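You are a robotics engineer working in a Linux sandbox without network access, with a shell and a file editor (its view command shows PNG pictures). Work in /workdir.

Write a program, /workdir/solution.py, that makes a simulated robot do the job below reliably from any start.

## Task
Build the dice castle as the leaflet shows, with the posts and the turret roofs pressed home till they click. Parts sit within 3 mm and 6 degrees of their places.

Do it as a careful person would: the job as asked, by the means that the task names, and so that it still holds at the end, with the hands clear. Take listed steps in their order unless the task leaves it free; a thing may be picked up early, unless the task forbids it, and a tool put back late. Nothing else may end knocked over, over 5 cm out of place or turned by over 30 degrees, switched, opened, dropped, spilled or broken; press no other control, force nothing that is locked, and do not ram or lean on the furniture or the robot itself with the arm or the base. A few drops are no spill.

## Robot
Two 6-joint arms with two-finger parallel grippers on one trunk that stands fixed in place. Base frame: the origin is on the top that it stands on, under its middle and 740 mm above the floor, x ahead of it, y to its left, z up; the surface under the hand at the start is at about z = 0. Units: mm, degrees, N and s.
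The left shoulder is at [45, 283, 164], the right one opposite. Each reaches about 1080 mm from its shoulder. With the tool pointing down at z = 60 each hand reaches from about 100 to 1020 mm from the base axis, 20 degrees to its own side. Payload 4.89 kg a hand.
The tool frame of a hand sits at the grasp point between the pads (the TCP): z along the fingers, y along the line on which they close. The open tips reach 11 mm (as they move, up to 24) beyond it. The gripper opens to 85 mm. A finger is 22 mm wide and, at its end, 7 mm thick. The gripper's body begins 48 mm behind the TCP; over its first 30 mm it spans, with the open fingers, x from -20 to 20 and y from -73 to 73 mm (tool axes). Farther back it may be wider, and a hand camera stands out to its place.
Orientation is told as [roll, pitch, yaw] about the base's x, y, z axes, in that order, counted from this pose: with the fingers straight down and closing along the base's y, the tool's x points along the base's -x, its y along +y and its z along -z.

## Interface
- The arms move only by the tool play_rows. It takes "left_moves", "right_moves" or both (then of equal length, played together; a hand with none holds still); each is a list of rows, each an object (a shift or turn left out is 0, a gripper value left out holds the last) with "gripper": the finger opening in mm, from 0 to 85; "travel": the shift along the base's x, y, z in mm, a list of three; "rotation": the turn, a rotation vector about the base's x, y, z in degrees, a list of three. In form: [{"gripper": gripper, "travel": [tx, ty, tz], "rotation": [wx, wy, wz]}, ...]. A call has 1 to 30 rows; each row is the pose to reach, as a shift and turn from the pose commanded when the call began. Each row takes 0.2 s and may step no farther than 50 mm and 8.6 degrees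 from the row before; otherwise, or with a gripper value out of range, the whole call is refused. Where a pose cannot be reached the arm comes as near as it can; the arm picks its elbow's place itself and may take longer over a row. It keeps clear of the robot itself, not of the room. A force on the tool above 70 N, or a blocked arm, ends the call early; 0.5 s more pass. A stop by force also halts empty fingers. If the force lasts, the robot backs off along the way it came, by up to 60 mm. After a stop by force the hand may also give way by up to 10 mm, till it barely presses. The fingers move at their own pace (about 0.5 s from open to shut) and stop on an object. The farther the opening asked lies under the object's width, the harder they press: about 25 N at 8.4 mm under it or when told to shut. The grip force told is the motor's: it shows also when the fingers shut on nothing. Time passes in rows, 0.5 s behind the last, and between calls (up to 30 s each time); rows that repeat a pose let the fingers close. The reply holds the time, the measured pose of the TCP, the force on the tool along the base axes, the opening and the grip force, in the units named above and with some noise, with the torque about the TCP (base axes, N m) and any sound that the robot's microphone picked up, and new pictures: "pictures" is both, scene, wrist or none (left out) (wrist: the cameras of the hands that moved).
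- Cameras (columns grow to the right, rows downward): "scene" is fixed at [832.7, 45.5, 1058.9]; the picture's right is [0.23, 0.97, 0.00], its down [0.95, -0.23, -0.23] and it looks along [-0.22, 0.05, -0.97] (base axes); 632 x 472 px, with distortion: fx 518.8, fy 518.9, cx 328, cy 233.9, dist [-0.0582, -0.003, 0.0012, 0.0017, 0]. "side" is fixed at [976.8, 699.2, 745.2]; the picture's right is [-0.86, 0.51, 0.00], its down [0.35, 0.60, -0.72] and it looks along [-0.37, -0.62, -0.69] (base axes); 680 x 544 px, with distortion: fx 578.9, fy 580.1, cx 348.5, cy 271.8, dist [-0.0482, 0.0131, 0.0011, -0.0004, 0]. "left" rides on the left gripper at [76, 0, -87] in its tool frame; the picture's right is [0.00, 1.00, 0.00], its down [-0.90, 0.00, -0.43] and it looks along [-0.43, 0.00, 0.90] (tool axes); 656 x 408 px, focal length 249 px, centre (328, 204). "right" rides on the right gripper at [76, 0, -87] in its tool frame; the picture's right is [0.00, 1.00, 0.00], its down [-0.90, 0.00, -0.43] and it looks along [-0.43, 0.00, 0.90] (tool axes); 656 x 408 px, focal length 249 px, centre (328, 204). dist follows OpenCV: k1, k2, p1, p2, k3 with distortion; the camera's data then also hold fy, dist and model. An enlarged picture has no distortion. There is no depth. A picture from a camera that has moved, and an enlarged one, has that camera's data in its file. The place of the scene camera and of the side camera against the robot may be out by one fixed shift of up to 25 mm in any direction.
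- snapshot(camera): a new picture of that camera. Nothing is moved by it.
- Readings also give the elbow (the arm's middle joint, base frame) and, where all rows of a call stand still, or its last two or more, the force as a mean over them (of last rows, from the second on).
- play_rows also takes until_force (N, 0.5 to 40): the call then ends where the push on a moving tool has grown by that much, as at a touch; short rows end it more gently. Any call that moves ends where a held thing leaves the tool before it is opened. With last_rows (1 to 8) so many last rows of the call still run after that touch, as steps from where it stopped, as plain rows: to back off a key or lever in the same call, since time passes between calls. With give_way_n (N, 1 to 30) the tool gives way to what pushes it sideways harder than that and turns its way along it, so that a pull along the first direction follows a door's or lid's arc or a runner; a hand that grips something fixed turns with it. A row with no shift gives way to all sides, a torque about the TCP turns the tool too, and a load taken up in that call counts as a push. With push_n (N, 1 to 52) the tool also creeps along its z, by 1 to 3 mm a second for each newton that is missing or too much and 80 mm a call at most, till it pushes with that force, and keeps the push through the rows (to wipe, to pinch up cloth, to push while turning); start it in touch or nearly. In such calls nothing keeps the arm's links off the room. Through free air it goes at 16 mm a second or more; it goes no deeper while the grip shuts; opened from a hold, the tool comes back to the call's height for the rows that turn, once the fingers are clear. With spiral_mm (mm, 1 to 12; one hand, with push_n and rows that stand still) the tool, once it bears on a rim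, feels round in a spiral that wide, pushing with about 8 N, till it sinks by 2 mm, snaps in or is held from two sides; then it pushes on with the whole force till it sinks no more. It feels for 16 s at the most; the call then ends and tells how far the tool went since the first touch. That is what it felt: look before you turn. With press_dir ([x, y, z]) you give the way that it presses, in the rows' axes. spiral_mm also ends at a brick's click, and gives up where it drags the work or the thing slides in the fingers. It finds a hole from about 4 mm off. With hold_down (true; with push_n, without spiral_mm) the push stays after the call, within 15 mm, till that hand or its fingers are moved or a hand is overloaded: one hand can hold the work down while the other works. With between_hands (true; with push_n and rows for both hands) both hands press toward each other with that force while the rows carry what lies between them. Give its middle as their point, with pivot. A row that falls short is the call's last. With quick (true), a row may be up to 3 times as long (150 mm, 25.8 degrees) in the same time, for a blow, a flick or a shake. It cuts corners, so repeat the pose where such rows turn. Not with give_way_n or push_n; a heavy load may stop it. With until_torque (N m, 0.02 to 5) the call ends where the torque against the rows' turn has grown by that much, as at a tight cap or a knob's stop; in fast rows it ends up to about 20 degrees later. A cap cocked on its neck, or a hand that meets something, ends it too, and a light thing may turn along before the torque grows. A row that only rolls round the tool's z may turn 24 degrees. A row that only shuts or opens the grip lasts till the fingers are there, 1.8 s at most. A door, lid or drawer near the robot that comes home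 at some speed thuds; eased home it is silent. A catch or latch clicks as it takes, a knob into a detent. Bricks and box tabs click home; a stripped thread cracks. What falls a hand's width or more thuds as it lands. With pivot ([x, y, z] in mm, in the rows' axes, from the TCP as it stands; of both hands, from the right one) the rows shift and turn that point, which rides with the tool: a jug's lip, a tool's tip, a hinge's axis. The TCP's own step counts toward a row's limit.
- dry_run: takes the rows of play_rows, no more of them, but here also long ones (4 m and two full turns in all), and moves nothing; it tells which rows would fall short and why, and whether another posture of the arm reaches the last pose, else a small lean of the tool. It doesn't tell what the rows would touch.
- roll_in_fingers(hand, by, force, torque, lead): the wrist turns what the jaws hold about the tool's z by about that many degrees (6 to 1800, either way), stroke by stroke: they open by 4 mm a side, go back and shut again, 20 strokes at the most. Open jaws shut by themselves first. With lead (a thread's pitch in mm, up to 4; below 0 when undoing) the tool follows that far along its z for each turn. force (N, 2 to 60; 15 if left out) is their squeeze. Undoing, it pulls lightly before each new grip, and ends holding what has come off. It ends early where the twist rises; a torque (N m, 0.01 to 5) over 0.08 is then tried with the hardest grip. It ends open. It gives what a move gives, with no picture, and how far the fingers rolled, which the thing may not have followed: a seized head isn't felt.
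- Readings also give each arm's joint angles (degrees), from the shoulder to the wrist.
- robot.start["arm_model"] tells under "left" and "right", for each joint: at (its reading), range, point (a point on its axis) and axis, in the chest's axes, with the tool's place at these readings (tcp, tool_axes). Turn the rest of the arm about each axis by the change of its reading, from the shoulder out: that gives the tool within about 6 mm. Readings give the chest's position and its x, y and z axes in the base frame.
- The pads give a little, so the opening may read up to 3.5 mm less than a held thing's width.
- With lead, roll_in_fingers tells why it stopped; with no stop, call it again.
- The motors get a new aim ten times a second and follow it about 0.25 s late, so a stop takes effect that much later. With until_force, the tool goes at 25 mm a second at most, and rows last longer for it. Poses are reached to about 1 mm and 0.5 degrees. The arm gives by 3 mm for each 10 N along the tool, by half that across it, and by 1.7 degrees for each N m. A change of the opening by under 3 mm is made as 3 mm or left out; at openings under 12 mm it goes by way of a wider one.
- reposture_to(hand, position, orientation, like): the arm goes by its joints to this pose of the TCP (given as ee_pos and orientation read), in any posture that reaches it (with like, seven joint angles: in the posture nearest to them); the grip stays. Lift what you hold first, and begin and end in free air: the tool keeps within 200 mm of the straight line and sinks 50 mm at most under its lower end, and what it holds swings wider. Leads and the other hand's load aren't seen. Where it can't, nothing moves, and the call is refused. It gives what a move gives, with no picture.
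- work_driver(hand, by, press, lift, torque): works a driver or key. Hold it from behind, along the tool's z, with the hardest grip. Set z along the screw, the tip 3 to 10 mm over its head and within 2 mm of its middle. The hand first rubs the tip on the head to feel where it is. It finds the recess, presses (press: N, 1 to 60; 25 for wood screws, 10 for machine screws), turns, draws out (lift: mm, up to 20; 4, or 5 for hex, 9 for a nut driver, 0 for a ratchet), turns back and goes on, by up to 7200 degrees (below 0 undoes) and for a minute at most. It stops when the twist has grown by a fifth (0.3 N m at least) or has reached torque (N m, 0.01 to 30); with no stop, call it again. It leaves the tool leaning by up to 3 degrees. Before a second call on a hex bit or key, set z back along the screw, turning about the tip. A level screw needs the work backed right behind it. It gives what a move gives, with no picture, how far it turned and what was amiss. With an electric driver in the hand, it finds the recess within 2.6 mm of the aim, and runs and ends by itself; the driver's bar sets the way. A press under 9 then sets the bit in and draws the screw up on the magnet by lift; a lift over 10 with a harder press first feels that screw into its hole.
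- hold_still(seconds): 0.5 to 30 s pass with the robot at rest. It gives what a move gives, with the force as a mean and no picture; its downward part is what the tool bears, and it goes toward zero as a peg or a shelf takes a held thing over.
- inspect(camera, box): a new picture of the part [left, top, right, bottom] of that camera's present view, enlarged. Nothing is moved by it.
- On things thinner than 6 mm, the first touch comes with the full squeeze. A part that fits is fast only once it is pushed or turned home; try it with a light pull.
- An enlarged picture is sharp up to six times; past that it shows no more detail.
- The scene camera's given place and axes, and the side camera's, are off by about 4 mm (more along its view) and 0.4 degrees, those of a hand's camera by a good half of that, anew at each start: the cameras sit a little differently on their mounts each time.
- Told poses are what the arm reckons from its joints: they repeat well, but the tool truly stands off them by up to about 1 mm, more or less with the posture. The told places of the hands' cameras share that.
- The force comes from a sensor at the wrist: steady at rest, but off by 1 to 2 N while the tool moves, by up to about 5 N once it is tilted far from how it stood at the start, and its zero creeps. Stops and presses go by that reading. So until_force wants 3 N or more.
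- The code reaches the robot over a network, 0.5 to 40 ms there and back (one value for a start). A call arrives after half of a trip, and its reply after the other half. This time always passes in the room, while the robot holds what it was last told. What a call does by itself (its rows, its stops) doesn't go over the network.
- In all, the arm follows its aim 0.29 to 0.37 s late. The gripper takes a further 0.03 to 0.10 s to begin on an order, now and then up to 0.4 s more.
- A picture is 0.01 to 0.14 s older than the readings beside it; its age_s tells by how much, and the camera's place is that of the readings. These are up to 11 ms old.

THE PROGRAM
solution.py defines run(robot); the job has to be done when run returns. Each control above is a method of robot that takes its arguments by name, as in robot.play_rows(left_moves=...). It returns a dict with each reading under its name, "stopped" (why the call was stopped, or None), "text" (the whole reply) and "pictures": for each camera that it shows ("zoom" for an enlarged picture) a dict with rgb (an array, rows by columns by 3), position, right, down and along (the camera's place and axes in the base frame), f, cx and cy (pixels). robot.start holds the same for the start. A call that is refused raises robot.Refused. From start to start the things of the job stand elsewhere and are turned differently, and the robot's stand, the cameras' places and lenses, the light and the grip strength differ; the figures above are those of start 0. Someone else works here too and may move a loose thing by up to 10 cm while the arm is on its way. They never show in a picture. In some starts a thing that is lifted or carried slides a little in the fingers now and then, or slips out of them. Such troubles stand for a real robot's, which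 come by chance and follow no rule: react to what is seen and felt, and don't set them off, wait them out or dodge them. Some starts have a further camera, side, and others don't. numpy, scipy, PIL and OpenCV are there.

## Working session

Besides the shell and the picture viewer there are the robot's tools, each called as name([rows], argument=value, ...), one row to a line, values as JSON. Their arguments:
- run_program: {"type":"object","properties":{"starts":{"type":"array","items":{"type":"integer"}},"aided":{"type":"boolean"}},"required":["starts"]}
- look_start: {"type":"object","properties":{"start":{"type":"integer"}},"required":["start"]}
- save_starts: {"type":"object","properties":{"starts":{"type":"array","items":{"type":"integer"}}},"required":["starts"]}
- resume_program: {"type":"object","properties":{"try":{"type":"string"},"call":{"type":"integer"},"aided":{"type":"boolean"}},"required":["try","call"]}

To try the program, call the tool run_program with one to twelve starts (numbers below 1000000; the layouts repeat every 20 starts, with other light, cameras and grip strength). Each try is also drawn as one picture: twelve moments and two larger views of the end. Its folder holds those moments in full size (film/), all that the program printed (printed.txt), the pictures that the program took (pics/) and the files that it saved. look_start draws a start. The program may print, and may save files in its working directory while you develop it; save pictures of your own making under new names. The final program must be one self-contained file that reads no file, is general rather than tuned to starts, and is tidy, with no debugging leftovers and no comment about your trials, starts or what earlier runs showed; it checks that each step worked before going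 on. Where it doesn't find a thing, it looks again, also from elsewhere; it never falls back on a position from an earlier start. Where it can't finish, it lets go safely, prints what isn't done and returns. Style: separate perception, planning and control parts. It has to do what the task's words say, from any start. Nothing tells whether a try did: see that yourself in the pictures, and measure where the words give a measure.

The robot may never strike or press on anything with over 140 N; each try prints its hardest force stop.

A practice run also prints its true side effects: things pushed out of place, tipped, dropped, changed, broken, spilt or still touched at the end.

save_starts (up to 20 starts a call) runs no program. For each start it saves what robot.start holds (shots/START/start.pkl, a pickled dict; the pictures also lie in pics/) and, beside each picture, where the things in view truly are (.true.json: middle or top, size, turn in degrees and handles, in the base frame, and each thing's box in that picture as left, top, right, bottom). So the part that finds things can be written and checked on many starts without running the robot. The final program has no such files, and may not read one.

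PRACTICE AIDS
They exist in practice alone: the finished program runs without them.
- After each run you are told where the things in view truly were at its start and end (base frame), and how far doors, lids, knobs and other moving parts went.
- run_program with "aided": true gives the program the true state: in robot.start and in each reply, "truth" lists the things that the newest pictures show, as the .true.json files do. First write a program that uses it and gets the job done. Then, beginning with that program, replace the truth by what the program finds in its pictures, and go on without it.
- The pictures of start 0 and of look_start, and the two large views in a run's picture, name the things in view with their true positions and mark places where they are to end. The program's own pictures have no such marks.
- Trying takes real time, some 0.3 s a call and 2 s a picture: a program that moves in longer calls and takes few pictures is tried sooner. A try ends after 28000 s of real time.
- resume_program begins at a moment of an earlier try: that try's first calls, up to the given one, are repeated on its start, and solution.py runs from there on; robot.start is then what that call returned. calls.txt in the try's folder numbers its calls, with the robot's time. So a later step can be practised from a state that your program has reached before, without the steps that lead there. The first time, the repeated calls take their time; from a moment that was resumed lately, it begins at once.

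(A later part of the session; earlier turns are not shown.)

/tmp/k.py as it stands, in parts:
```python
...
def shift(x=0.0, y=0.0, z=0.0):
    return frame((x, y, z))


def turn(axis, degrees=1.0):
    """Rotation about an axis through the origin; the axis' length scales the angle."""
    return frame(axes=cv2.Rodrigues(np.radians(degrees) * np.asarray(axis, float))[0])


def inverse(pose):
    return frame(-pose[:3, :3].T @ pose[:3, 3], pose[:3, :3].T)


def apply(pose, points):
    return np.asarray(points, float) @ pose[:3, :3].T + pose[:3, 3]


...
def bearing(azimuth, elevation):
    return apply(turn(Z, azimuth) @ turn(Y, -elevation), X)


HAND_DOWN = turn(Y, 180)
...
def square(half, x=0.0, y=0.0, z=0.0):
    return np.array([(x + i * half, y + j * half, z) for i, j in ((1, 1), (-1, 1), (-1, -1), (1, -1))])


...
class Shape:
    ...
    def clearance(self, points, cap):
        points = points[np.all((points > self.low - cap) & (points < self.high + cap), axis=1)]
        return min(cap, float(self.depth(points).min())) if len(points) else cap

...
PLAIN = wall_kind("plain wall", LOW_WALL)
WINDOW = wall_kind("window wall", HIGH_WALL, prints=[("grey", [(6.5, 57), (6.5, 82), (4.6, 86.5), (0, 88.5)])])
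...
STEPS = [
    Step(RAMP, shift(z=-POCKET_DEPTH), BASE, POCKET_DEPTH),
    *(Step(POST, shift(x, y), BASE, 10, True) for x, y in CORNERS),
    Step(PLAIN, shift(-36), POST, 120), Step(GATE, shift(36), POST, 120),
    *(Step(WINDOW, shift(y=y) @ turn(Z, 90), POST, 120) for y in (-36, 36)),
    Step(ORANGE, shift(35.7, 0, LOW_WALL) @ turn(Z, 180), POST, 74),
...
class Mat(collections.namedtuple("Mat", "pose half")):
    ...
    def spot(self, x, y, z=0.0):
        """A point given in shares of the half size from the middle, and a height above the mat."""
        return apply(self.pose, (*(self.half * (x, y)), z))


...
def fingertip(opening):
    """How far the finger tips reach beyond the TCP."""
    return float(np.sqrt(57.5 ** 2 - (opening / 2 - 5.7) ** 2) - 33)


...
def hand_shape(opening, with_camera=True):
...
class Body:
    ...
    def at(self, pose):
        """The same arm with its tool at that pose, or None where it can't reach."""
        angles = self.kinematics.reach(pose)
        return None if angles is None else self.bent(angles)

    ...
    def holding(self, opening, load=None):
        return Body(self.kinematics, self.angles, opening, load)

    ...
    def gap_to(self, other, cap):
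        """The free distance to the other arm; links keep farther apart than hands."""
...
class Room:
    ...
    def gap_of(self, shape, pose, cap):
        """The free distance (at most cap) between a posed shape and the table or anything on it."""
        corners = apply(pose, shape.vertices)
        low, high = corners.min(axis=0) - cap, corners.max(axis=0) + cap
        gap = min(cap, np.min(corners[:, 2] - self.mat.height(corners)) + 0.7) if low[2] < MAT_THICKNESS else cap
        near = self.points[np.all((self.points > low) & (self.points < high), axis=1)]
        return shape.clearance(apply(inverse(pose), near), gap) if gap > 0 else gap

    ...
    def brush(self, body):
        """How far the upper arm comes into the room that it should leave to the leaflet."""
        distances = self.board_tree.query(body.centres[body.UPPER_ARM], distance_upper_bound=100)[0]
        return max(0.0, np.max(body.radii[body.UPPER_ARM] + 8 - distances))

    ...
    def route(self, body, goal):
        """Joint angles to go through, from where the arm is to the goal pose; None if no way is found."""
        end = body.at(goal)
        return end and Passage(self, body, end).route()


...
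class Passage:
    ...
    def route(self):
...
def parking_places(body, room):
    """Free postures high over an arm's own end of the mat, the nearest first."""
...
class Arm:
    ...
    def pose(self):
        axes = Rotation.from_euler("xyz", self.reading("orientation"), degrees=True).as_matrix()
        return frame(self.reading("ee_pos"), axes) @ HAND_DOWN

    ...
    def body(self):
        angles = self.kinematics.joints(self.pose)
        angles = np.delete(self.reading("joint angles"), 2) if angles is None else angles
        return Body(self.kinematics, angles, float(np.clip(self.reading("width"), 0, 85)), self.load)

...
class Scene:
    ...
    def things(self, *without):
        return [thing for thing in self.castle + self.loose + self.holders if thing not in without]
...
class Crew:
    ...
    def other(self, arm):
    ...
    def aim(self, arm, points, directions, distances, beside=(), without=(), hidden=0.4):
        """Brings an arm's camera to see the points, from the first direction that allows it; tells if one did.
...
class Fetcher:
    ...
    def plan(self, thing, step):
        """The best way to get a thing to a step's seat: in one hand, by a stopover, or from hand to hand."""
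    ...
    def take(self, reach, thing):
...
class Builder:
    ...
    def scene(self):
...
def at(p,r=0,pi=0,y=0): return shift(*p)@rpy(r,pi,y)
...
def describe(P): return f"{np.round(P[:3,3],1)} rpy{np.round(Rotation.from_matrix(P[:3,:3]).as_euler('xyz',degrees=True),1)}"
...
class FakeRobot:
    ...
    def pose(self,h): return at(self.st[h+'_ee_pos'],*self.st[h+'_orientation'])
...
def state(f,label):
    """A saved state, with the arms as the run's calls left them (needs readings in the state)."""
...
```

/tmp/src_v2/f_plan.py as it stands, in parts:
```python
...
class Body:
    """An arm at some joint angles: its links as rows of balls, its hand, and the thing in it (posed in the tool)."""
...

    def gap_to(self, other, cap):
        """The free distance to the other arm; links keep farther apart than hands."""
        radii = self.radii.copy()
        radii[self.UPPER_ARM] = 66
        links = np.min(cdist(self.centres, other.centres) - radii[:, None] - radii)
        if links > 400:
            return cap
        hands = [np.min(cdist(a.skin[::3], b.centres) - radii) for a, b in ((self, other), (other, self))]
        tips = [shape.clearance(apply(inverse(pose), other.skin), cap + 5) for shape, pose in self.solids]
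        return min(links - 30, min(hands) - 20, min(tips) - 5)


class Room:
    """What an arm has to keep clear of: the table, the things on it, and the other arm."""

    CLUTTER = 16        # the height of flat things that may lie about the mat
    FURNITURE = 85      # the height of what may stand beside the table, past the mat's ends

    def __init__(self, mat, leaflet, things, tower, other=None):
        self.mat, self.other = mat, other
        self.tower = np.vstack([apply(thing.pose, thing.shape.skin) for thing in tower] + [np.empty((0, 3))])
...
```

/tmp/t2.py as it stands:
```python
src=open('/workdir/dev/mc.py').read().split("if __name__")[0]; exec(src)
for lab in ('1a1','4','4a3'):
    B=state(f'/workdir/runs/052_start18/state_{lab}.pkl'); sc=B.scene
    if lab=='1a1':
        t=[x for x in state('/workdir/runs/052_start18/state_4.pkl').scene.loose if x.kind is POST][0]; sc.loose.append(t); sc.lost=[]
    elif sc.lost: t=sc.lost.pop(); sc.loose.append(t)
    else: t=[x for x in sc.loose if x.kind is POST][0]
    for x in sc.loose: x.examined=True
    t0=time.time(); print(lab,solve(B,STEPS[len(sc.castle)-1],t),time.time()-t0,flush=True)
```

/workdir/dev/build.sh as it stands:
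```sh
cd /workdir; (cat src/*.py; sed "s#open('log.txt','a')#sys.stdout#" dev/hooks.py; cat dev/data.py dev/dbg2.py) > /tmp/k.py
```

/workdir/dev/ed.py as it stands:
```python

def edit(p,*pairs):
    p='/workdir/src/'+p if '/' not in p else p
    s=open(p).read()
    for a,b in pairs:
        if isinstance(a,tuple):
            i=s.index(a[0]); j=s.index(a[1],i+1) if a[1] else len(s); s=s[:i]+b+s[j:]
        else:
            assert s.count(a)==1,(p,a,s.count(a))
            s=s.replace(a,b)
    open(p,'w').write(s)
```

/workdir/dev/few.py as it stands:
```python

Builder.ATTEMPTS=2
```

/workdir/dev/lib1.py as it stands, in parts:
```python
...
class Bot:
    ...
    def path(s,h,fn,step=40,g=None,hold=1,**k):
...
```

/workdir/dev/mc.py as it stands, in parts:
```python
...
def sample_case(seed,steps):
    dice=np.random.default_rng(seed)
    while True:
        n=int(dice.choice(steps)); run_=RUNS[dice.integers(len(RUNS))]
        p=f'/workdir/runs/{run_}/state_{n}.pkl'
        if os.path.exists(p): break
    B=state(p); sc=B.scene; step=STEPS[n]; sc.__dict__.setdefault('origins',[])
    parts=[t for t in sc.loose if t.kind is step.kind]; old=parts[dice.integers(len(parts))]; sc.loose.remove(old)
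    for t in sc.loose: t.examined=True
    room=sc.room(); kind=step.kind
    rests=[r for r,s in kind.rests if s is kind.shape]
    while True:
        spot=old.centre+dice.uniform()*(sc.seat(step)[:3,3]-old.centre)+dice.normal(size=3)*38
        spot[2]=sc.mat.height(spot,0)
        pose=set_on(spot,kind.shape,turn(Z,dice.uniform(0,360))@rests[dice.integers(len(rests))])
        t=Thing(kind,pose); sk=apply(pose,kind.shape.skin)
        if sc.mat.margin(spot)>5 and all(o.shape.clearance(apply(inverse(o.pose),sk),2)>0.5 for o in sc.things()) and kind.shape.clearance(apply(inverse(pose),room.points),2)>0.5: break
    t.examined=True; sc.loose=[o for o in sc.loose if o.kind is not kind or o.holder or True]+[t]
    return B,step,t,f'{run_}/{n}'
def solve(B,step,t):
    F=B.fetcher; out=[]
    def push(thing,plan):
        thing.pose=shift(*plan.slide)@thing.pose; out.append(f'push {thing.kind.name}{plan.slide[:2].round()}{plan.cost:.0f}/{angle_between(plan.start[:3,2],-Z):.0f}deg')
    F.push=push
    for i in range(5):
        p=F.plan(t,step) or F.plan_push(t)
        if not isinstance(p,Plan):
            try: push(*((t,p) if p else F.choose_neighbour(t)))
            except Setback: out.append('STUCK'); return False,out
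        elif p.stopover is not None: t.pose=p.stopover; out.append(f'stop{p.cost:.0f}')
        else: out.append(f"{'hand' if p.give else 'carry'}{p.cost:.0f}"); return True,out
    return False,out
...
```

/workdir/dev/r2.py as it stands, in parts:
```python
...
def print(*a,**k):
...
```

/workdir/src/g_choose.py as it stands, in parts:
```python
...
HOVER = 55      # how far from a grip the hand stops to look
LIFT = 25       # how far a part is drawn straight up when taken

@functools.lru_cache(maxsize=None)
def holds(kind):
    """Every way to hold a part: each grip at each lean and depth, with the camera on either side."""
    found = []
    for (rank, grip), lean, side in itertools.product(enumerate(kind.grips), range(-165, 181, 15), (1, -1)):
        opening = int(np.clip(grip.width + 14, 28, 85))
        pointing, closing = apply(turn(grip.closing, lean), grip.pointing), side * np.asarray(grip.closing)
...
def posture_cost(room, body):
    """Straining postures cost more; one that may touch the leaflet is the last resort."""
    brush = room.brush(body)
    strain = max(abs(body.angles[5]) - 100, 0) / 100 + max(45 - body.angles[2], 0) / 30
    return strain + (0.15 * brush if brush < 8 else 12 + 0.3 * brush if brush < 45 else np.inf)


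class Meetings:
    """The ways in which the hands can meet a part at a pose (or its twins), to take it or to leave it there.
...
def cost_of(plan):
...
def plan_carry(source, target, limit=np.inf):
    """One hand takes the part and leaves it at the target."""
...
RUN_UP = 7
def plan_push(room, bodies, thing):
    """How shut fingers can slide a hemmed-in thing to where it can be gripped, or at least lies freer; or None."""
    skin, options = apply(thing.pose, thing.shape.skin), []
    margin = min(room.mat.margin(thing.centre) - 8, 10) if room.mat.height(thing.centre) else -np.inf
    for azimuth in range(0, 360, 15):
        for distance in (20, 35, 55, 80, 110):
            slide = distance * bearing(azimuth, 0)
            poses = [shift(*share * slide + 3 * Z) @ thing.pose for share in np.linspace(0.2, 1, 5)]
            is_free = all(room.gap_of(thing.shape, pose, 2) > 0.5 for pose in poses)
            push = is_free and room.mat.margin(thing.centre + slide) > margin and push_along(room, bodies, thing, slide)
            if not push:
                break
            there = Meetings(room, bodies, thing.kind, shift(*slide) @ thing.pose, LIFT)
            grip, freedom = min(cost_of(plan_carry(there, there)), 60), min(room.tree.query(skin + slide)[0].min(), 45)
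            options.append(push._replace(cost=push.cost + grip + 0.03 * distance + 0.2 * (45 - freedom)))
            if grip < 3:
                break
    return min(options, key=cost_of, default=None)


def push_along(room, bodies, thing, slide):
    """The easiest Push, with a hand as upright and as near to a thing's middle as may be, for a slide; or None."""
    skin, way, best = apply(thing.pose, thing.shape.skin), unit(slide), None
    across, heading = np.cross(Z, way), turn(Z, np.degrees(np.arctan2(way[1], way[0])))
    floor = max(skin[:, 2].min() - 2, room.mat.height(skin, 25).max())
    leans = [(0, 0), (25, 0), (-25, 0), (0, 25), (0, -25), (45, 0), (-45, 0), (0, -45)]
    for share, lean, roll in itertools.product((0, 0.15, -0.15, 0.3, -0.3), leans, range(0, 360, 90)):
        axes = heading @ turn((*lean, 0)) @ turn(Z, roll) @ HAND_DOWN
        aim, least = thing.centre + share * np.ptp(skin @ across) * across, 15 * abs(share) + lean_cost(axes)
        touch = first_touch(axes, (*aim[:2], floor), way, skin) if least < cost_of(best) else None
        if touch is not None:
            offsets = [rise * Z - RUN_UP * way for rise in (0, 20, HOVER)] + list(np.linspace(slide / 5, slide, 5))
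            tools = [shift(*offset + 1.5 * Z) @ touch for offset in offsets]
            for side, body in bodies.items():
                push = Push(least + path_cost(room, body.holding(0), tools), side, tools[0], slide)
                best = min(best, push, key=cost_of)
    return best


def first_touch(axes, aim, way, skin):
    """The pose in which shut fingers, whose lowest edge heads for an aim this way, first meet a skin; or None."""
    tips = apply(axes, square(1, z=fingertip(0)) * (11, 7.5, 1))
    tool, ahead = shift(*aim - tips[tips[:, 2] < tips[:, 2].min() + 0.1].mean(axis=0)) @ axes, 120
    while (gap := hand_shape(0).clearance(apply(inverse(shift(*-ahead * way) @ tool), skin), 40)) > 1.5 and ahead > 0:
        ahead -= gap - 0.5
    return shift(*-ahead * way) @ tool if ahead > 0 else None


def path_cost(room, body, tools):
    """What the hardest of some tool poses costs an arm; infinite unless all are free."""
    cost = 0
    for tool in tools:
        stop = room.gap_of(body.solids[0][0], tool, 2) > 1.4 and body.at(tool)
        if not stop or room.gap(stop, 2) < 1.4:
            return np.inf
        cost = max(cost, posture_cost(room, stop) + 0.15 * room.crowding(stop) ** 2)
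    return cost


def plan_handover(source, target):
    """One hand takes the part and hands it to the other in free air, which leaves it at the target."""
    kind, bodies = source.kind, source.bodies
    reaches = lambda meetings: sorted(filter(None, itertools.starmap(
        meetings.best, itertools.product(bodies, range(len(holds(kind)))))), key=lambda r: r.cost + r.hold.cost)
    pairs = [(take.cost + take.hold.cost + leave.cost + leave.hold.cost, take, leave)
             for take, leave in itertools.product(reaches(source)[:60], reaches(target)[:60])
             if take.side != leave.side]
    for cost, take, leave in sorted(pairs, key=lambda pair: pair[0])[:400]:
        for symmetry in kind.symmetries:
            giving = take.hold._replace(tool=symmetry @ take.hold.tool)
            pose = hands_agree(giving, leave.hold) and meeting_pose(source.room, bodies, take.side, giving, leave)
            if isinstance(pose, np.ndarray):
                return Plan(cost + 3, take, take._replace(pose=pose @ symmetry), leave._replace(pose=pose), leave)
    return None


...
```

```bash
cd /workdir; cat > /tmp/e.py <<'E'
exec(open('/workdir/dev/ed.py').read())
edit('g_choose.py',
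(("def first_touch(","def path_cost("),'''def first_touch(axes, aim, way, thing):
    """The pose in which shut fingers, whose lowest edge heads for an aim this way, meet a thing squarely; or None."""
    hand, tips = hand_shape(0), apply(axes, square(1, z=fingertip(0)) * (11, 7.5, 1))
    arrived = shift(*aim - tips[tips[:, 2] < tips[:, 2].min() + 0.1].mean(axis=0)) @ axes

    def gap(short):
        local = inverse(shift(*-short * way) @ arrived) @ thing.pose
        return min(hand.clearance(apply(local, thing.shape.skin), 40),
                   thing.shape.clearance(apply(inverse(local), hand.skin), 40))

    short = 120
    while short > 0 and (free := gap(short)) > 1.5:
        short -= free - 0.5
    return shift(*-short * way) @ arrived if short > 0 and gap(short + RUN_UP) > 0.75 * RUN_UP else None


'''),
("first_touch(axes, (*aim[:2], floor), way, skin) if","first_touch(axes, (*aim[:2], floor + 0.5), way, thing) if"),
("shift(*offset + 1.5 * Z) @ touch","shift(*offset + Z) @ touch"))
E
python3 /tmp/e.py; sh dev/build.sh; cat > /tmp/t3.py <<'E'
src=open('/workdir/dev/mc.py').read().split("if __name__")[0]; exec(src)
for p in ('044_start99/state_5a4','055_start99/state_5a1'):
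    B=state(f'/workdir/runs/{p}.pkl'); sc=B.scene
    if sc.lost: t=sc.lost.pop(); sc.loose.append(t)
    else: t=[x for x in sc.loose if x.kind is PLAIN][0]
    print(describe(t.pose))
    for x in sc.loose: x.examined=True
    t0=time.time(); print(p,solve(B,STEPS[len(sc.castle)-1],t),time.time()-t0,flush=True)
E
(timeout 500 python3 /tmp/t3.py > /tmp/o2.txt 2>&1; timeout 300 python3 /tmp/t2.py >> /tmp/o2.txt 2>&1 ) & timeout 500 python3 dev/mc.py "[1010,1014,1008,1029,1036,1019,1023]" 0,5,6,7,8,9,10,11,12,13,14,15,16,17; wait; cat /tmp/o2.txt
```

```text
1010 OK   052_start3/13 roof [-72.  41.] push roof[ 0. 20.]10/25deg stop5 carry0 63s
1014 OK   038_start75/12 roof [-16. -85.] push roof[ 53. -14.]5/25deg stop7 carry3 113s
1008 OK   052_start3/8 window wall [-36. 253.] push window wall[ 25. -25.]12/0deg hand6 10s
1029 FAIL 041_start85/5 plain wall [-37. 124.] push plain wall[ 14. -14.]74/0deg STUCK 16s
1036 OK   052_start19/9 orange baffle [ 21. 116.] push orange baffle[  5. -19.]68/0deg push orange baffle[-34.   9.]9/0deg stop13 hand5 37s
1019 OK   052_start19/8 window wall [-24. 246.] push window wall[ -0. -20.]74/25deg push window wall[ -0. -20.]11/25deg hand5 10s
1023 OK   052_start19/7 window wall [ 23. 116.] push window wall[-53.  14.]23/25deg hand13 18s
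[530.7 354.7   8.6] rpy[-99.   89.4 -43.9]
044_start99/state_5a4 (False, ['STUCK']) 4.425338506698608
[540.3 344.4   9. ] rpy[-95.1  89.8 -33.1]
055_start99/state_5a1 (False, ['push plain wall[ -5. -19.]71/25deg', 'push plain wall[ 0. 20.]69/25deg', 'STUCK']) 21.490160703659058
1a1 (True, ['hand7']) 15.42694354057312
4 (True, ['hand7']) 15.933881044387817
4a3 (True, ['push post[ -5. -19.]15/45deg', 'hand8']) 100.85202550888062
```

```bash
cd /workdir; (timeout 540 python3 dev/mc.py "range(2000,2200)" 5,6,7,8 > /tmp/mc_a.txt 2>&1 &) ; timeout 540 python3 dev/mc.py "range(3000,3200)" 5,6,7,8 > /tmp/mc_b.txt 2>&1; wc -l /tmp/mc_?.txt; grep -hE "FAIL|push|Error" /tmp/mc_?.txt | sed 's/ wall//g' | cut -c1-170
```

```text
   1 /tmp/mc_a.txt
  18 /tmp/mc_b.txt
  19 total
2000 FAIL 038_start75/5 plain [-37. 135.] push plain[ -0. -20.]68/0deg push plain[10. 17.]75/25deg push plain[ -0. -20.]69/0deg STUCK 83s
3005 OK   052_start3/7 window [-13.  96.] push window[18. 30.]15/25deg hand5 24s
3006 FAIL 052_start3/5 plain [-6. 98.] STUCK 17s
3007 OK   038_start75/8 window [ 14. 139.] push window[-30.  17.]15/25deg hand6 35s
ValueError: high <= 0
```

```bash
cd /workdir; tail -3 /tmp/mc_b.txt | cut -c1-150; python3 - <<'E'
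s=open('/workdir/dev/mc.py').read()
s=s.replace("        if os.path.exists(p): break\n","        if os.path.exists(p) and any(t.kind is STEPS[n].kind for t in state(p).scene.loose): break\n")
s=s.replace("def solve(",'''def draw(sc,t,size=400,k=1.2):
    im=np.full((size,size,3),255,np.uint8); c=t.centre
    px=lambda p:np.int32(np.column_stack([(p[:,1]-c[1])*k+size/2,(p[:,0]-c[0])*k+size/2]))
    for o in sc.things()+[sc.leaflet]:
        for s in o.shape.solids:
            v=apply(o.pose,s.vertices); h=int(np.clip(230-v[:,2].max()*1.5,0,230))
            cv2.polylines(im,[cv2.convexHull(px(v))],True,(0,0,255) if o is t else (h,h,h),1)
    cv2.polylines(im,[px(np.array([sc.mat.spot(*q) for q in((1,1),(1,-1),(-1,-1),(-1,1))]))],True,(0,160,0),1)
    return im
def solve(''')
open('/workdir/dev/mc.py','w').write(s)
E
cat > /tmp/t4.py <<'E'
src=open('/workdir/dev/mc.py').read().split("if __name__")[0]; exec(src)
ims=[]
for seed,steps in ((2000,[5,6,7,8]),(3006,[5,6,7,8]),(1029,[0,5,6,7,8,9,10,11,12,13,14,15,16,17])):
    B,step,t,name=sample_case(seed,steps); ims.append(draw(B.scene,t))
    room=B.scene.room(without=[t]); bodies={s:a.body for s,a in B.crew.arms.items()}; out=[]
    for az in range(0,360,15):
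        d=0
        for dist in (10,20,35,55,80,110):
            if all(room.gap_of(t.shape,shift(*sh*dist*bearing(az,0)+3*Z)@t.pose,2)>0.5 for sh in np.linspace(.2,1,5)): d=dist
            else: break
        if d>=20: out.append(f"{az}:{d}{'+' if push_along(room,bodies,t,20*bearing(az,0)) else '-'}")
    print(seed,' '.join(out))
cv2.imwrite('/tmp/d.png',np.hstack(ims))
E
python3 /tmp/t4.py
```

```text
  File "numpy/random/_generator.pyx", line 677, in numpy.random._generator.Generator.integers
  File "numpy/random/_bounded_integers.pyx", line 1334, in numpy.random._bounded_integers._rand_int64
ValueError: high <= 0
2000 0:55- 15:55- 30:55- 45:55+ 60:35+ 75:80- 255:20+ 270:20+ 285:20+ 300:20+ 315:35- 330:55- 345:55-
3006 45:20- 60:20- 75:80- 90:80- 105:55- 120:20- 135:20- 150:20- 165:20- 180:20-
1029 0:55- 15:55- 30:35- 45:55- 60:55- 75:80- 90:110- 315:20+ 330:20- 345:35-
```

View /tmp/d.png

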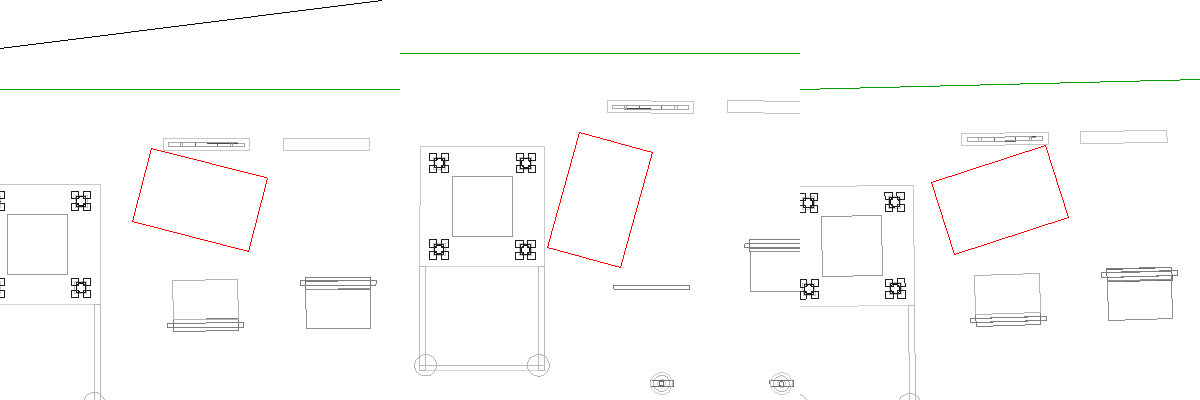

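```bash
cd /workdir; cat > /tmp/e.py <<'E'
exec(open('/workdir/dev/ed.py').read())
edit('g_choose.py',
('''    leans = [(0, 0), (25, 0), (-25, 0), (0, 25), (0, -25), (45, 0), (-45, 0), (0, -45)]
    for share, lean, roll in itertools.product((0, 0.15, -0.15, 0.3, -0.3), leans, range(0, 360, 90)):
        axes = heading @ turn((*lean, 0)) @ turn(Z, roll) @ HAND_DOWN
''','''    leans = [lean * bearing(azimuth, 0) for lean in (22, 42) for azimuth in range(0, 360, 45)]
    leans = [0 * Z] + [lean for lean in leans if lean[1] < 31]      # leaning far over the thing would pin it down
    for share, lean, roll in itertools.product((0, 0.15, -0.15, 0.3, -0.3), leans, range(0, 360, 45)):
        axes = heading @ turn(lean) @ turn(Z, roll) @ HAND_DOWN
'''))
E
python3 /tmp/e.py; sh dev/build.sh; (timeout 550 python3 dev/mc.py "[2000,3006,3005]" 5,6,7,8 > /tmp/mc_a.txt 2>&1 &) ; timeout 250 python3 dev/mc.py "[1029,1010]" 0,5,6,7,8,9,10,11,12,13,14,15,16,17;  timeout 300 python3 /tmp/t3.py; cat /tmp/mc_a.txt
```

```text
1029 OK   041_start85/5 plain wall [-37. 124.] push plain wall[14. 14.]71/42deg push plain wall[34.  9.]18/22deg hand12 124s
[530.7 354.7   8.6] rpy[-99.   89.4 -43.9]
044_start99/state_5a4 (False, ['STUCK']) 4.37138819694519
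[540.3 344.4   9. ] rpy[-95.1  89.8 -33.1]
055_start99/state_5a1 (True, ['push plain wall[ -5. -19.]93/42deg', 'push plain wall[  5. -19.]14/22deg', 'hand5']) 32.81305956840515
2000 OK   038_start75/5 plain wall [-37. 135.] push plain wall[  5. -19.]68/0deg push plain wall[ 5. 19.]77/42deg push plain wall[ 25. -25.]16/22deg hand7 169s
3006 OK   052_start3/5 plain wall [-6. 98.] push plain wall[10. 17.]23/42deg hand8 70s
3005 OK   052_start3/7 window wall [-13.  96.] push window wall[18. 30.]15/22deg hand5 46s
```

```bash
cd /workdir; cat > /tmp/e.py <<'E'
exec(open('/workdir/dev/ed.py').read())
edit('g_choose.py',
('''    skin, options = apply(thing.pose, thing.shape.skin), []
    margin =''','''    skin, best = apply(thing.pose, thing.shape.skin), None
    margin ='''),
(('''            there = Meetings(room, bodies, thing.kind, shift(*slide)''','''def push_along('''),
'''            cost = push.cost + 0.03 * distance + 0.2 * max(45 - room.tree.query(skin + slide)[0].min(), 0)
            there = Meetings(room, bodies, thing.kind, shift(*slide) @ thing.pose, LIFT)
            cost += min(cost_of(plan_carry(there, there, cost_of(best) - cost)), 60)
            best = min(best, push._replace(cost=cost), key=cost_of)
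    return best


'''))
E
python3 /tmp/e.py; sh dev/build.sh; sed -n '/^def plan_push/,/^def plan_handover/p' src/g_choose.py; timeout 250 python3 dev/mc.py "[1010]" 0,5,6,7,8,9,10,11,12,13,14,15,16,17; echo "[([5,6,7,8],4)]" > dev/drops.txt; echo 9 > dev/upto.txt; sed -i 's/=2/=7/' dev/few.py; sh dev/mk.sh dev/trace.py dev/r2.py dev/drop.py dev/few.py
```

```text
def plan_push(room, bodies, thing):
    """How shut fingers can slide a hemmed-in thing to where it can be gripped, or at least lies freer; or None."""
    skin, best = apply(thing.pose, thing.shape.skin), None
    margin = min(room.mat.margin(thing.centre) - 8, 10) if room.mat.height(thing.centre) else -np.inf
    for azimuth in range(0, 360, 15):
        for distance in (20, 35, 55, 80, 110):
            slide = distance * bearing(azimuth, 0)
            poses = [shift(*share * slide + 3 * Z) @ thing.pose for share in np.linspace(0.2, 1, 5)]
            is_free = all(room.gap_of(thing.shape, pose, 2) > 0.5 for pose in poses)
            push = is_free and room.mat.margin(thing.centre + slide) > margin and push_along(room, bodies, thing, slide)
            if not push:
                break
            cost = push.cost + 0.03 * distance + 0.2 * max(45 - room.tree.query(skin + slide)[0].min(), 0)
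            there = Meetings(room, bodies, thing.kind, shift(*slide) @ thing.pose, LIFT)
            cost += min(cost_of(plan_carry(there, there, cost_of(best) - cost)), 60)
            best = min(best, push._replace(cost=cost), key=cost_of)
    return best


def push_along(room, bodies, thing, slide):
    """The easiest Push, with a hand as upright and as near to a thing's middle as may be, for a slide; or None."""
    skin, way, best = apply(thing.pose, thing.shape.skin), unit(slide), None
    across, heading = np.cross(Z, way), turn(Z, np.degrees(np.arctan2(way[1], way[0])))
    floor = max(skin[:, 2].min() - 2, room.mat.height(skin, 25).max())
    leans = [lean * bearing(azimuth, 0) for lean in (22, 42) for azimuth in range(0, 360, 45)]
    leans = [0 * Z] + [lean for lean in leans if lean[1] < 31]      # leaning far over the thing would pin it down
    for share, lean, roll in itertools.product((0, 0.15, -0.15, 0.3, -0.3), leans, range(0, 360, 45)):
        axes = heading @ turn(lean) @ turn(Z, roll) @ HAND_DOWN
        aim, least = thing.centre + share * np.ptp(skin @ across) * across, 15 * abs(share) + lean_cost(axes)
        touch = first_touch(axes, (*aim[:2], floor + 0.5), way, thing) if least < cost_of(best) else None
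        if touch is not None:
            offsets = [rise * Z - RUN_UP * way for rise in (0, 20, HOVER)] + list(np.linspace(slide / 5, slide, 5))
            tools = [shift(*offset + Z) @ touch for offset in offsets]
            for side, body in bodies.items():
                push = Push(least + path_cost(room, body.holding(0), tools), side, tools[0], slide)
                best = min(best, push, key=cost_of)
    return best


def first_touch(axes, aim, way, thing):
    """The pose in which shut fingers, whose lowest edge heads for an aim this way, meet a thing squarely; or None."""
    hand, tips = hand_shape(0), apply(axes, square(1, z=fingertip(0)) * (11, 7.5, 1))
    arrived = shift(*aim - tips[tips[:, 2] < tips[:, 2].min() + 0.1].mean(axis=0)) @ axes

    def gap(short):
        local = inverse(shift(*-short * way) @ arrived) @ thing.pose
        return min(hand.clearance(apply(local, thing.shape.skin), 40),
                   thing.shape.clearance(apply(inverse(local), hand.skin), 40))

    short = 120
    while short > 0 and (free := gap(short)) > 1.5:
        short -= free - 0.5
    return shift(*-short * way) @ arrived if short > 0 and gap(short + RUN_UP) > 0.75 * RUN_UP else None


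def path_cost(room, body, tools):
    """What the hardest of some tool poses costs an arm; infinite unless all are free."""
    cost = 0
    for tool in tools:
        stop = room.gap_of(body.solids[0][0], tool, 2) > 1.4 and body.at(tool)
        if not stop or room.gap(stop, 2) < 1.4:
            return np.inf
        cost = max(cost, posture_cost(room, stop) + 0.15 * room.crowding(stop) ** 2)
    return cost


def plan_handover(source, target):
1010 OK   052_start3/13 roof [-72.  41.] push roof[-40. -69.]6/22deg stop5 carry0 94s
```

run_program(starts=[89,90], aided=true)

```text
start 89: the program ran to its end; ended at 1241 s after 499 calls; force stops 0; side effects: none; picture: runs/056_start89/film.png
truly, at the start (base frame, mm): dice ramp middle [583.0, -174.0, 26.0], turned -50.0 degrees; battlement ring middle [588.0, -28.0, 19.0], turned 121.0 degrees; gate wall middle [501.0, 275.0, 56.0], turned 90.0 degrees; plain wall middle [501.0, 375.0, 56.0], turned 90.0 degrees; window wall middle [530.0, 459.0, 62.0], turned -180.0 degrees; window wall middle [530.0, 519.0, 62.0], turned -180.0 degrees; orange baffle middle [651.0, 512.0, 24.0], turned 86.0 degrees; yellow baffle middle [631.0, 385.0, 58.0], turned 90.0 degrees; banner middle [730.0, 285.0, 44.0], turned 90.0 degrees; banner middle [730.0, 385.0, 44.0], turned 90.0 degrees; corner post middle [500.0, 5.0, 71.0], turned 90.0 degrees; corner post middle [500.0, -60.0, 71.0], turned 90.0 degrees; corner post middle [500.0, -125.0, 71.0], turned 90.0 degrees; corner post middle [500.0, -190.0, 71.0], turned 90.0 degrees; turret roof middle [716.0, -51.0, 14.0], turned -24.0 degrees; turret roof middle [690.0, -173.0, 14.0], turned -77.0 degrees
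truly, at the end (base frame, mm): dice ramp middle [584.0, 135.0, 29.0], turned 90.0 degrees; battlement ring middle [588.0, -28.0, 19.0], turned 121.0 degrees; gate wall middle [619.0, 135.0, 70.0], turned 90.0 degrees; plain wall middle [547.0, 135.0, 70.0], turned 90.0 degrees; window wall middle [584.0, 171.0, 76.0], turned 180.0 degrees; window wall middle [584.0, 100.0, 76.0], turned -180.0 degrees; orange baffle middle [651.0, 512.0, 24.0], turned 86.0 degrees; yellow baffle middle [631.0, 385.0, 58.0], turned 90.0 degrees; banner middle [730.0, 285.0, 44.0], turned 90.0 degrees; banner middle [730.0, 385.0, 44.0], turned 90.0 degrees; corner post middle [547.0, 99.0, 75.0], turned 90.0 degrees; corner post middle [619.0, 171.0, 75.0], turned 90.0 degrees; corner post middle [619.0, 99.0, 75.0], turned 90.0 degrees; corner post middle [547.0, 171.0, 75.0], turned 90.0 degrees; turret roof middle [716.0, -51.0, 14.0], turned -24.0 degrees; turret roof middle [716.0, -170.0, 14.0], turned -5.0 degrees
stopped at 9 ['5:plain wall lost', '5:left arm was stopped: stopped in row 21 (left hand', '5:plain wall lost', '5:plain wall lost', '6:gate wall lost', '7:window wall lost', '7:window wall lost', '8:window wall lost']

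start 90: the program ran to its end; ended at 816 s after 339 calls; force stops 0; side effects: none; picture: runs/056_start90/film.png
truly, at the start (base frame, mm): dice ramp middle [615.0, -165.0, 26.0], turned 90.0 degrees; battlement ring middle [618.0, -2.0, 19.0], turned -113.0 degrees; gate wall middle [501.0, 275.0, 56.0], turned 90.0 degrees; plain wall middle [501.0, 375.0, 56.0], turned 90.0 degrees; window wall middle [530.0, 459.0, 62.0], turned -180.0 degrees; window wall middle [530.0, 519.0, 62.0], turned -180.0 degrees; orange baffle middle [634.0, 275.0, 46.0], turned 90.0 degrees; yellow baffle middle [631.0, 385.0, 58.0], turned 90.0 degrees; banner middle [730.0, 285.0, 44.0], turned 90.0 degrees; banner middle [730.0, 385.0, 44.0], turned 90.0 degrees; corner post middle [500.0, 5.0, 71.0], turned 90.0 degrees; corner post middle [500.0, -60.0, 71.0], turned 90.0 degrees; corner post middle [500.0, -125.0, 71.0], turned 90.0 degrees; corner post middle [500.0, -190.0, 71.0], turned 90.0 degrees; turret roof middle [662.0, -164.0, 14.0], turned -166.0 degrees; turret roof middle [496.0, 85.0, 14.0], turned 42.0 degrees
truly, at the end (base frame, mm): dice ramp middle [583.0, 135.0, 29.0], turned 90.0 degrees; battlement ring middle [618.0, -2.0, 19.0], turned -113.0 degrees; gate wall middle [619.0, 135.0, 70.0], turned 90.0 degrees; plain wall middle [547.0, 135.0, 70.0], turned 90.0 degrees; window wall middle [404.0, 459.0, 35.0], turned 0.0 degrees; window wall middle [583.0, 99.0, 76.0], turned -180.0 degrees; orange baffle middle [634.0, 275.0, 46.0], turned 90.0 degrees; yellow baffle middle [631.0, 385.0, 58.0], turned 90.0 degrees; banner middle [730.0, 285.0, 44.0], turned 90.0 degrees; banner middle [730.0, 385.0, 44.0], turned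 90.0 degrees; corner post middle [619.0, 99.0, 75.0], turned 90.0 degrees; corner post middle [547.0, 171.0, 75.0], turned 91.0 degrees; corner post middle [619.0, 171.0, 75.0], turned 90.0 degrees; corner post middle [547.0, 99.0, 75.0], turned 90.0 degrees; turret roof middle [662.0, -164.0, 14.0], turned -166.0 degrees; turret roof middle [496.0, 85.0, 14.0], turned 42.0 degrees
GAVE UP ['5:plain wall lost', '6:gate wall lost', '7:window wall lost', '8:window wall lost', '8:no free way for right arm', '8:no free way for right arm', '8:no free way for right arm', '8:no free way for right arm', '8:no free way for right arm', '8:no free way for right arm']
```

```bash
cd /workdir; for s in 89 90; do echo == $s; sed -n '/STEP 5/,$p' runs/056_start$s/log.txt | grep -E "STEP|DROP|plan |PRINT|PUSH|grip 0" | sed 's/truth-model/tm/;s/rpy\[[^]]*\]//;s/ turn None//' | cut -c1-130 | head -45; done
```

```text
== 89
[  316] STEP 5 plain wall
[  316]   plan plain wall [499.6 376.4   6. ]  tm [ 2.4 -1.4  0. ] tilt 2 0.0 l0w3>l0
[  323]     grip 0 -> 3.2 F[-0.1, 0.2, 0.1] z109.9 gf28.8
[  331] DROP plain wall [546.9 182.  168.4] 
[  334] PRINT Setback: the plain wall isn't where it was
[  365]   plan plain wall [537.6 291.5   9.3]  tm [-0.5 -1.4 -1.1] tilt 90 4.8 l1w63>>r0
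[  379]     grip 0 -> 63.2 F[-2.2, 0.8, 8.2] z24.3 gf33.3
[  384] PRINT Setback: the left arm was stopped: stopped in row 21 (left hand): the held thing left the tool; the commanded pose i
[  389] PRINT Setback: the plain wall isn't where it was
[  440]   plan plain wall [544.7 -85.5  22.5]  tm [-0.3  0.2 -0.4] tilt 90 NONE
[  489]   PUSH plain wall left [  28. -106.    0.] 67.8
[  544]   plan plain wall [ 586.7 -146.7    8.8]  tm [-0.   0.4 -0.8] tilt 90 5.3 r0w63>>l0
[  561]     grip 0 -> 62.7 F[-3.3, -0.9, 9.7] z24.1 gf33.9
[  567] PRINT Setback: the plain wall isn't where it was
[  613]   plan plain wall [576.8 -60.6  39.4]  tm [ 0.   0.8 -1.3] tilt 108 4.7 l18w63>>r0
[  631]     grip 0 -> 63.2 F[0.4, 0.0, 2.8] z38.4 gf33.5
[  642]     grip 0 -> 3.5 F[0.5, -0.9, -0.9] z347.3 gf29.3
[  705] STEP 6 gate wall
[  706]   plan gate wall [500. 276.   6.]  tm [ 0. -1. -0.] tilt 0 0.0 l0w3>l0
[  710]     grip 0 -> 3.2 F[0.5, 0.0, 0.5] z110.6 gf29.6
[  715] DROP gate wall [499.2 274.8  98.5] 
[  716] PRINT Setback: the gate wall isn't where it was
[  725]   plan gate wall [499.7 276.    6. ]  tm [-1.7 -1.  -0. ] tilt 2 0.0 l0w3>l0
[  731]     grip 0 -> 3.2 F[0.4, 0.4, 0.6] z110.4 gf29.5
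[  766] STEP 7 window wall
[  767]   plan window wall [529.8 520.6   6. ]  tm [ 0.2 -3.6 -0.5] tilt 4 0.0 l0w3>l0
[  772]     grip 0 -> 3.2 F[-0.5, -0.3, -0.1] z121.3 gf29.8
[  773] PRINT Setback: the window wall isn't where it was
[  798]   plan window wall [530.7 461.    6. ]  tm [-0.7 -4.  -0.5] tilt 4 0.0 l0w3>l0
[  809]     grip 0 -> 3.2 F[0.0, -0.1, 0.2] z121.0 gf29.1
[  814] DROP window wall [588.  305.2 171.1] 
[  816] PRINT Setback: the window wall isn't where it was
[  853]   plan window wall [529.7 521.4   6. ]  tm [0.3 0.6 0.5] tilt 2 0.4 l0w3>l0
[  864]     grip 0 -> 3.5 F[0.0, -2.4, 0.7] z122.0 gf29.6
[  893] STEP 8 window wall
[  908]   plan window wall [549.9 410.2   9.6]  tm [ 0.5 -0.1 -1.3] tilt 90 NONE
[  935]   PUSH window wall left [ 21. -77.   0.] 8.3
[  972]   plan window wall [563.6 334.6   8.9]  tm [-0.3 -1.4 -1.2] tilt 90 5.0 l1w63>>r15
[  984]     grip 0 -> 62.7 F[-0.5, 3.1, 5.1] z24.5 gf32.6
[  986] DROP window wall [564.  335.3 134.2] 
[  988] PRINT Setback: the window wall isn't where it was
[ 1016]   plan window wall [563.2 334.6   9. ]  tm [ 0.1 -1.4 -1.2] tilt 90 6.0 l1w63>>r15
[ 1029]     grip 0 -> 63.2 F[-3.0, 1.2, 7.7] z24.2 gf33.5
[ 1041]     grip 0 -> 3.2 F[1.3, -0.7, -1.0] z357.7 gf29.7
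== 90
[  285] STEP 5 plain wall
[  285]   plan plain wall [500.2 375.3   6. ]  tm [ 1.8 -0.3  0. ] tilt 2 0.0 l0w3>l0
[  292]     grip 0 -> 3.2 F[-0.5, -1.1, 0.6] z110.2 gf25.3
[  296] DROP plain wall [545.3 218.6 169.4] 
[  298] PRINT Setback: the plain wall isn't where it was
[  330]   plan plain wall [510.9 327.2   8.5]  tm [-0.3  0.4 -0.8] tilt 90 4.8 l1w63>>r0
[  345]     grip 0 -> 62.8 F[-2.5, -4.1, 8.0] z24.5 gf29.2
[  361]     grip 0 -> 3.6 F[-1.2, -1.9, 0.2] z352.4 gf25.7
[  394] STEP 6 gate wall
[  394]   plan gate wall [500.1 275.4   6. ]  tm [ 1.9 -0.4 -0. ] tilt 3 0.0 l0w3>l0
[  403]     grip 0 -> 3.2 F[0.7, -1.1, 0.2] z110.5 gf25.0
[  406] DROP gate wall [498.9 274.2 152.8] 
[  408] PRINT Setback: the gate wall isn't where it was
[  418]   plan gate wall [500.  274.8   6. ]  tm [-0.   0.2  0. ] tilt 0 0.0 l0w3>l0
[  423]     grip 0 -> 3.2 F[1.2, -1.0, 0.6] z110.4 gf25.6
[  472] STEP 7 window wall
[  473]   plan window wall [530.7 460.2   6. ]  tm [-0.7 -3.2 -0.5] tilt 3 0.0 l0w3>l0
[  478]     grip 0 -> 3.2 F[-0.7, -0.9, 0.8] z121.5 gf25.3
[  482] DROP window wall [567.9 381.3 169.3] 
[  483] PRINT Setback: the window wall isn't where it was
[  509]   plan window wall [530.8 520.1   6. ]  tm [-0.8 -3.1 -0.5] tilt 3 0.0 l0w3>l0
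[  519]     grip 0 -> 3.2 F[-0.6, -0.9, 0.9] z121.2 gf25.4
[  544] STEP 8 window wall
[  591]   plan window wall [492.4 460.7  53.9]  tm [-0.  -0.1 -0.7] tilt 102 7.3 l3w3>>r15
[  600]     grip 0 -> 3.2 F[-0.2, -1.0, 0.8] z79.8 gf25.3
[  606] DROP window wall [491.8 459.9 217.7] 
[  608] PRINT Setback: the window wall isn't where it was
[  659]   plan window wall [459.5 458.6  37.9]  tm [-0.1 -0.   0.3] tilt 93 2.5 r63w3>r30
[  662] PRINT Setback: no free way for the right arm
[  663]   plan window wall [459.5 458.6  37.9]  tm [-0.1 -0.   0.3] tilt 93 2.7 r63w3>r30
[  666] PRINT Setback: no free way for the right arm
[  666]   plan window wall [459.5 458.6  37.9]  tm [-0.1 -0.   0.3] tilt 93 2.8 r63w3>r30
[  669] PRINT Setback: no free way for the right arm
[  669]   plan window wall [459.5 458.6  37.9]  tm [-0.1 -0.   0.3] tilt 93 2.8 r63w3>r30
[  672] PRINT Setback: no free way for the right arm
[  672]   plan window wall [459.5 458.6  37.9]  tm [-0.1 -0.   0.3] tilt 93 3.2 r63w3>r30
[  675] PRINT Setback: no free way for the right arm
[  675]   plan window wall [459.5 458.6  37.9]  tm [-0.1 -0.   0.3] tilt 93 3.8 r63w3>r30
[  678] PRINT Setback: no free way for the right arm
[  678] PRINT Not done: window wall, orange baffle, yellow baffle, ring, roof, roof, roof, roof, banner, banner
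```

```bash
cd /workdir; grep -A1 "no free way" runs/056_start90/log.txt | grep " at " | head -2; grep "STATE 8" runs/056_start90/log.txt; cat > /tmp/t5.py <<'E'
src=open('/workdir/dev/mc.py').read().split("if __name__")[0]; exec(src)
B=state('/workdir/runs/056_start90/state_8a2.pkl'); sc=B.scene; C=B.crew
t=[x for x in sc.loose if x.kind is WINDOW][0]; step=STEPS[8]
p=B.fetcher.plan(t,step); arm=C.arms[p.take.side]; goal=p.take.pose@p.take.hold.tool@shift(z=-HOVER)
print(describe(goal)); b=arm.body.holding(28); e=b.at(goal); print(e.angles, b.angles)
o=C.other(arm).body; print('other',describe(o.tool),'gap',e.gap_to(o,50))
r=sc.room(); print(r.gap(e,14), r.brush(e)); t0=time.time(); print(r.route(b,goal) is not None,time.time()-t0)
print([round(e.gap_to(q,50)) for q in parking_places(o,r)])
cv2.imwrite('/tmp/d.png',draw(sc,t,500,0.9))
E
python3 /tmp/t5.py
```

```text
[  662]    at travel < take < _take < fetch < mount < _mount < persist
[  666]    at travel < take < _take < fetch < mount < _mount < persist
[  544] STATE 8 call 297 t 651.0
[  608] STATE 8a1 call 322 t 736.2
[  662] STATE 8a2 call 337 t 781.3
[  666] STATE 8a3 call 337 t 781.3
[  669] STATE 8a4 call 337 t 781.3
[  672] STATE 8a5 call 337 t 781.3
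[  675] STATE 8a6 call 337 t 781.3
[296.7 459.9  63. ] rpy[179.5 -63.4   0.1]
[  79.9   74.6   35.8  128.6  151.9 -110.7] [ 7.  30.5 61.2 91.5 89.8  7.1]
other [434.7 503.6 157.2] rpy[-155.2   20.8  138.9] gap -125.86189211847953
2.373630071910597 0.0
False 2.6647698879241943
[-126, -126, -115, -115, -105, -105, -115, -109, -102, -109, -115, -99, -102, -99, -103, -103, -104, -111, -99, -104, -104, -99, -111, -104]
```

```bash
cd /workdir; cat > /tmp/e.py <<'E'
exec(open('/workdir/dev/ed.py').read())
edit('f_plan.py',
('''    def gap_to(self, other, cap):''','''    def trespasses(self):
        """Whether the links come into the room that the other arm needs even when it is turned aside."""
        aside = turned_aside(self.kinematics)
        return np.min(cdist(self.centres, aside.centres * (1, -1, 1)) - self.radii[:, None] - aside.radii) < 70

    def gap_to(self, other, cap):'''),
('''class Room:''','''@functools.lru_cache(maxsize=None)
def turned_aside(kinematics):
    return Body(kinematics, np.array([-20, 10, 90, 100, 90, 0]), 0)


class Room:'''))
edit('g_choose.py',
('''    brush = room.brush(body)
    strain =''','''    brush = np.inf if body.trespasses() else room.brush(body)
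    strain ='''))
E
python3 /tmp/e.py; sh dev/build.sh; cat > /tmp/t5.py <<'E'
src=open('/workdir/dev/mc.py').read().split("if __name__")[0]; exec(src)
B=state('/workdir/runs/056_start90/state_8a2.pkl'); sc=B.scene; C=B.crew
t=[x for x in sc.loose if x.kind is WINDOW][0]; step=STEPS[8]
print(solve(B,step,t))
# how well does the rule agree with the true parking places?
dice=np.random.default_rng(0); import collections as cc; tally=cc.Counter()
for run_ in ('052_start3','052_start18','038_start75'):
  B=state(f'/workdir/runs/{run_}/state_1.pkl'); sc=B.scene; C=B.crew; r=sc.room()
  for side,arm in C.arms.items():
    parks=list(parking_places(C.other(arm).body,r))
    for i in range(250):
        pose=shift(*sc.mat.spot(dice.uniform(-1.6,1),dice.uniform(-1,1),dice.uniform(30,200)))@turn(bearing(dice.uniform(0,360),0),dice.uniform(0,70))@turn(Z,dice.uniform(0,360))@HAND_DOWN
        b=arm.body.at(pose)
        if b and r.gap(b,2)>1: tally[side,'rule',bool(b.trespasses()),'blocked',not any(b.gap_to(q,10)>=10 for q in parks)]+=1
for k in sorted(tally): print(k,tally[k])
E
python3 /tmp/t5.py
```

```text
(True, ['hand7'])
('left', 'rule', False, 'blocked', False) 384
('left', 'rule', True, 'blocked', False) 5
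('right', 'rule', False, 'blocked', False) 339
('right', 'rule', True, 'blocked', False) 7
('right', 'rule', True, 'blocked', True) 1
```

```bash
cd /workdir; cat src/*.py > solution.py; python3 -m py_compile solution.py; rm -rf __pycache__; awk 'length>120{print FILENAME": "FNR": "length}' solution.py; cp solution.py dev/final_v2.py; (nohup nice -n 15 timeout 1500 python3 dev/mc.py "range(4000,4400)" 0,1,2,3,4,9,10,11,12,13,14,15,16,17 > /tmp/mc_a.txt 2>&1 &)
```

```text
(no output)
```

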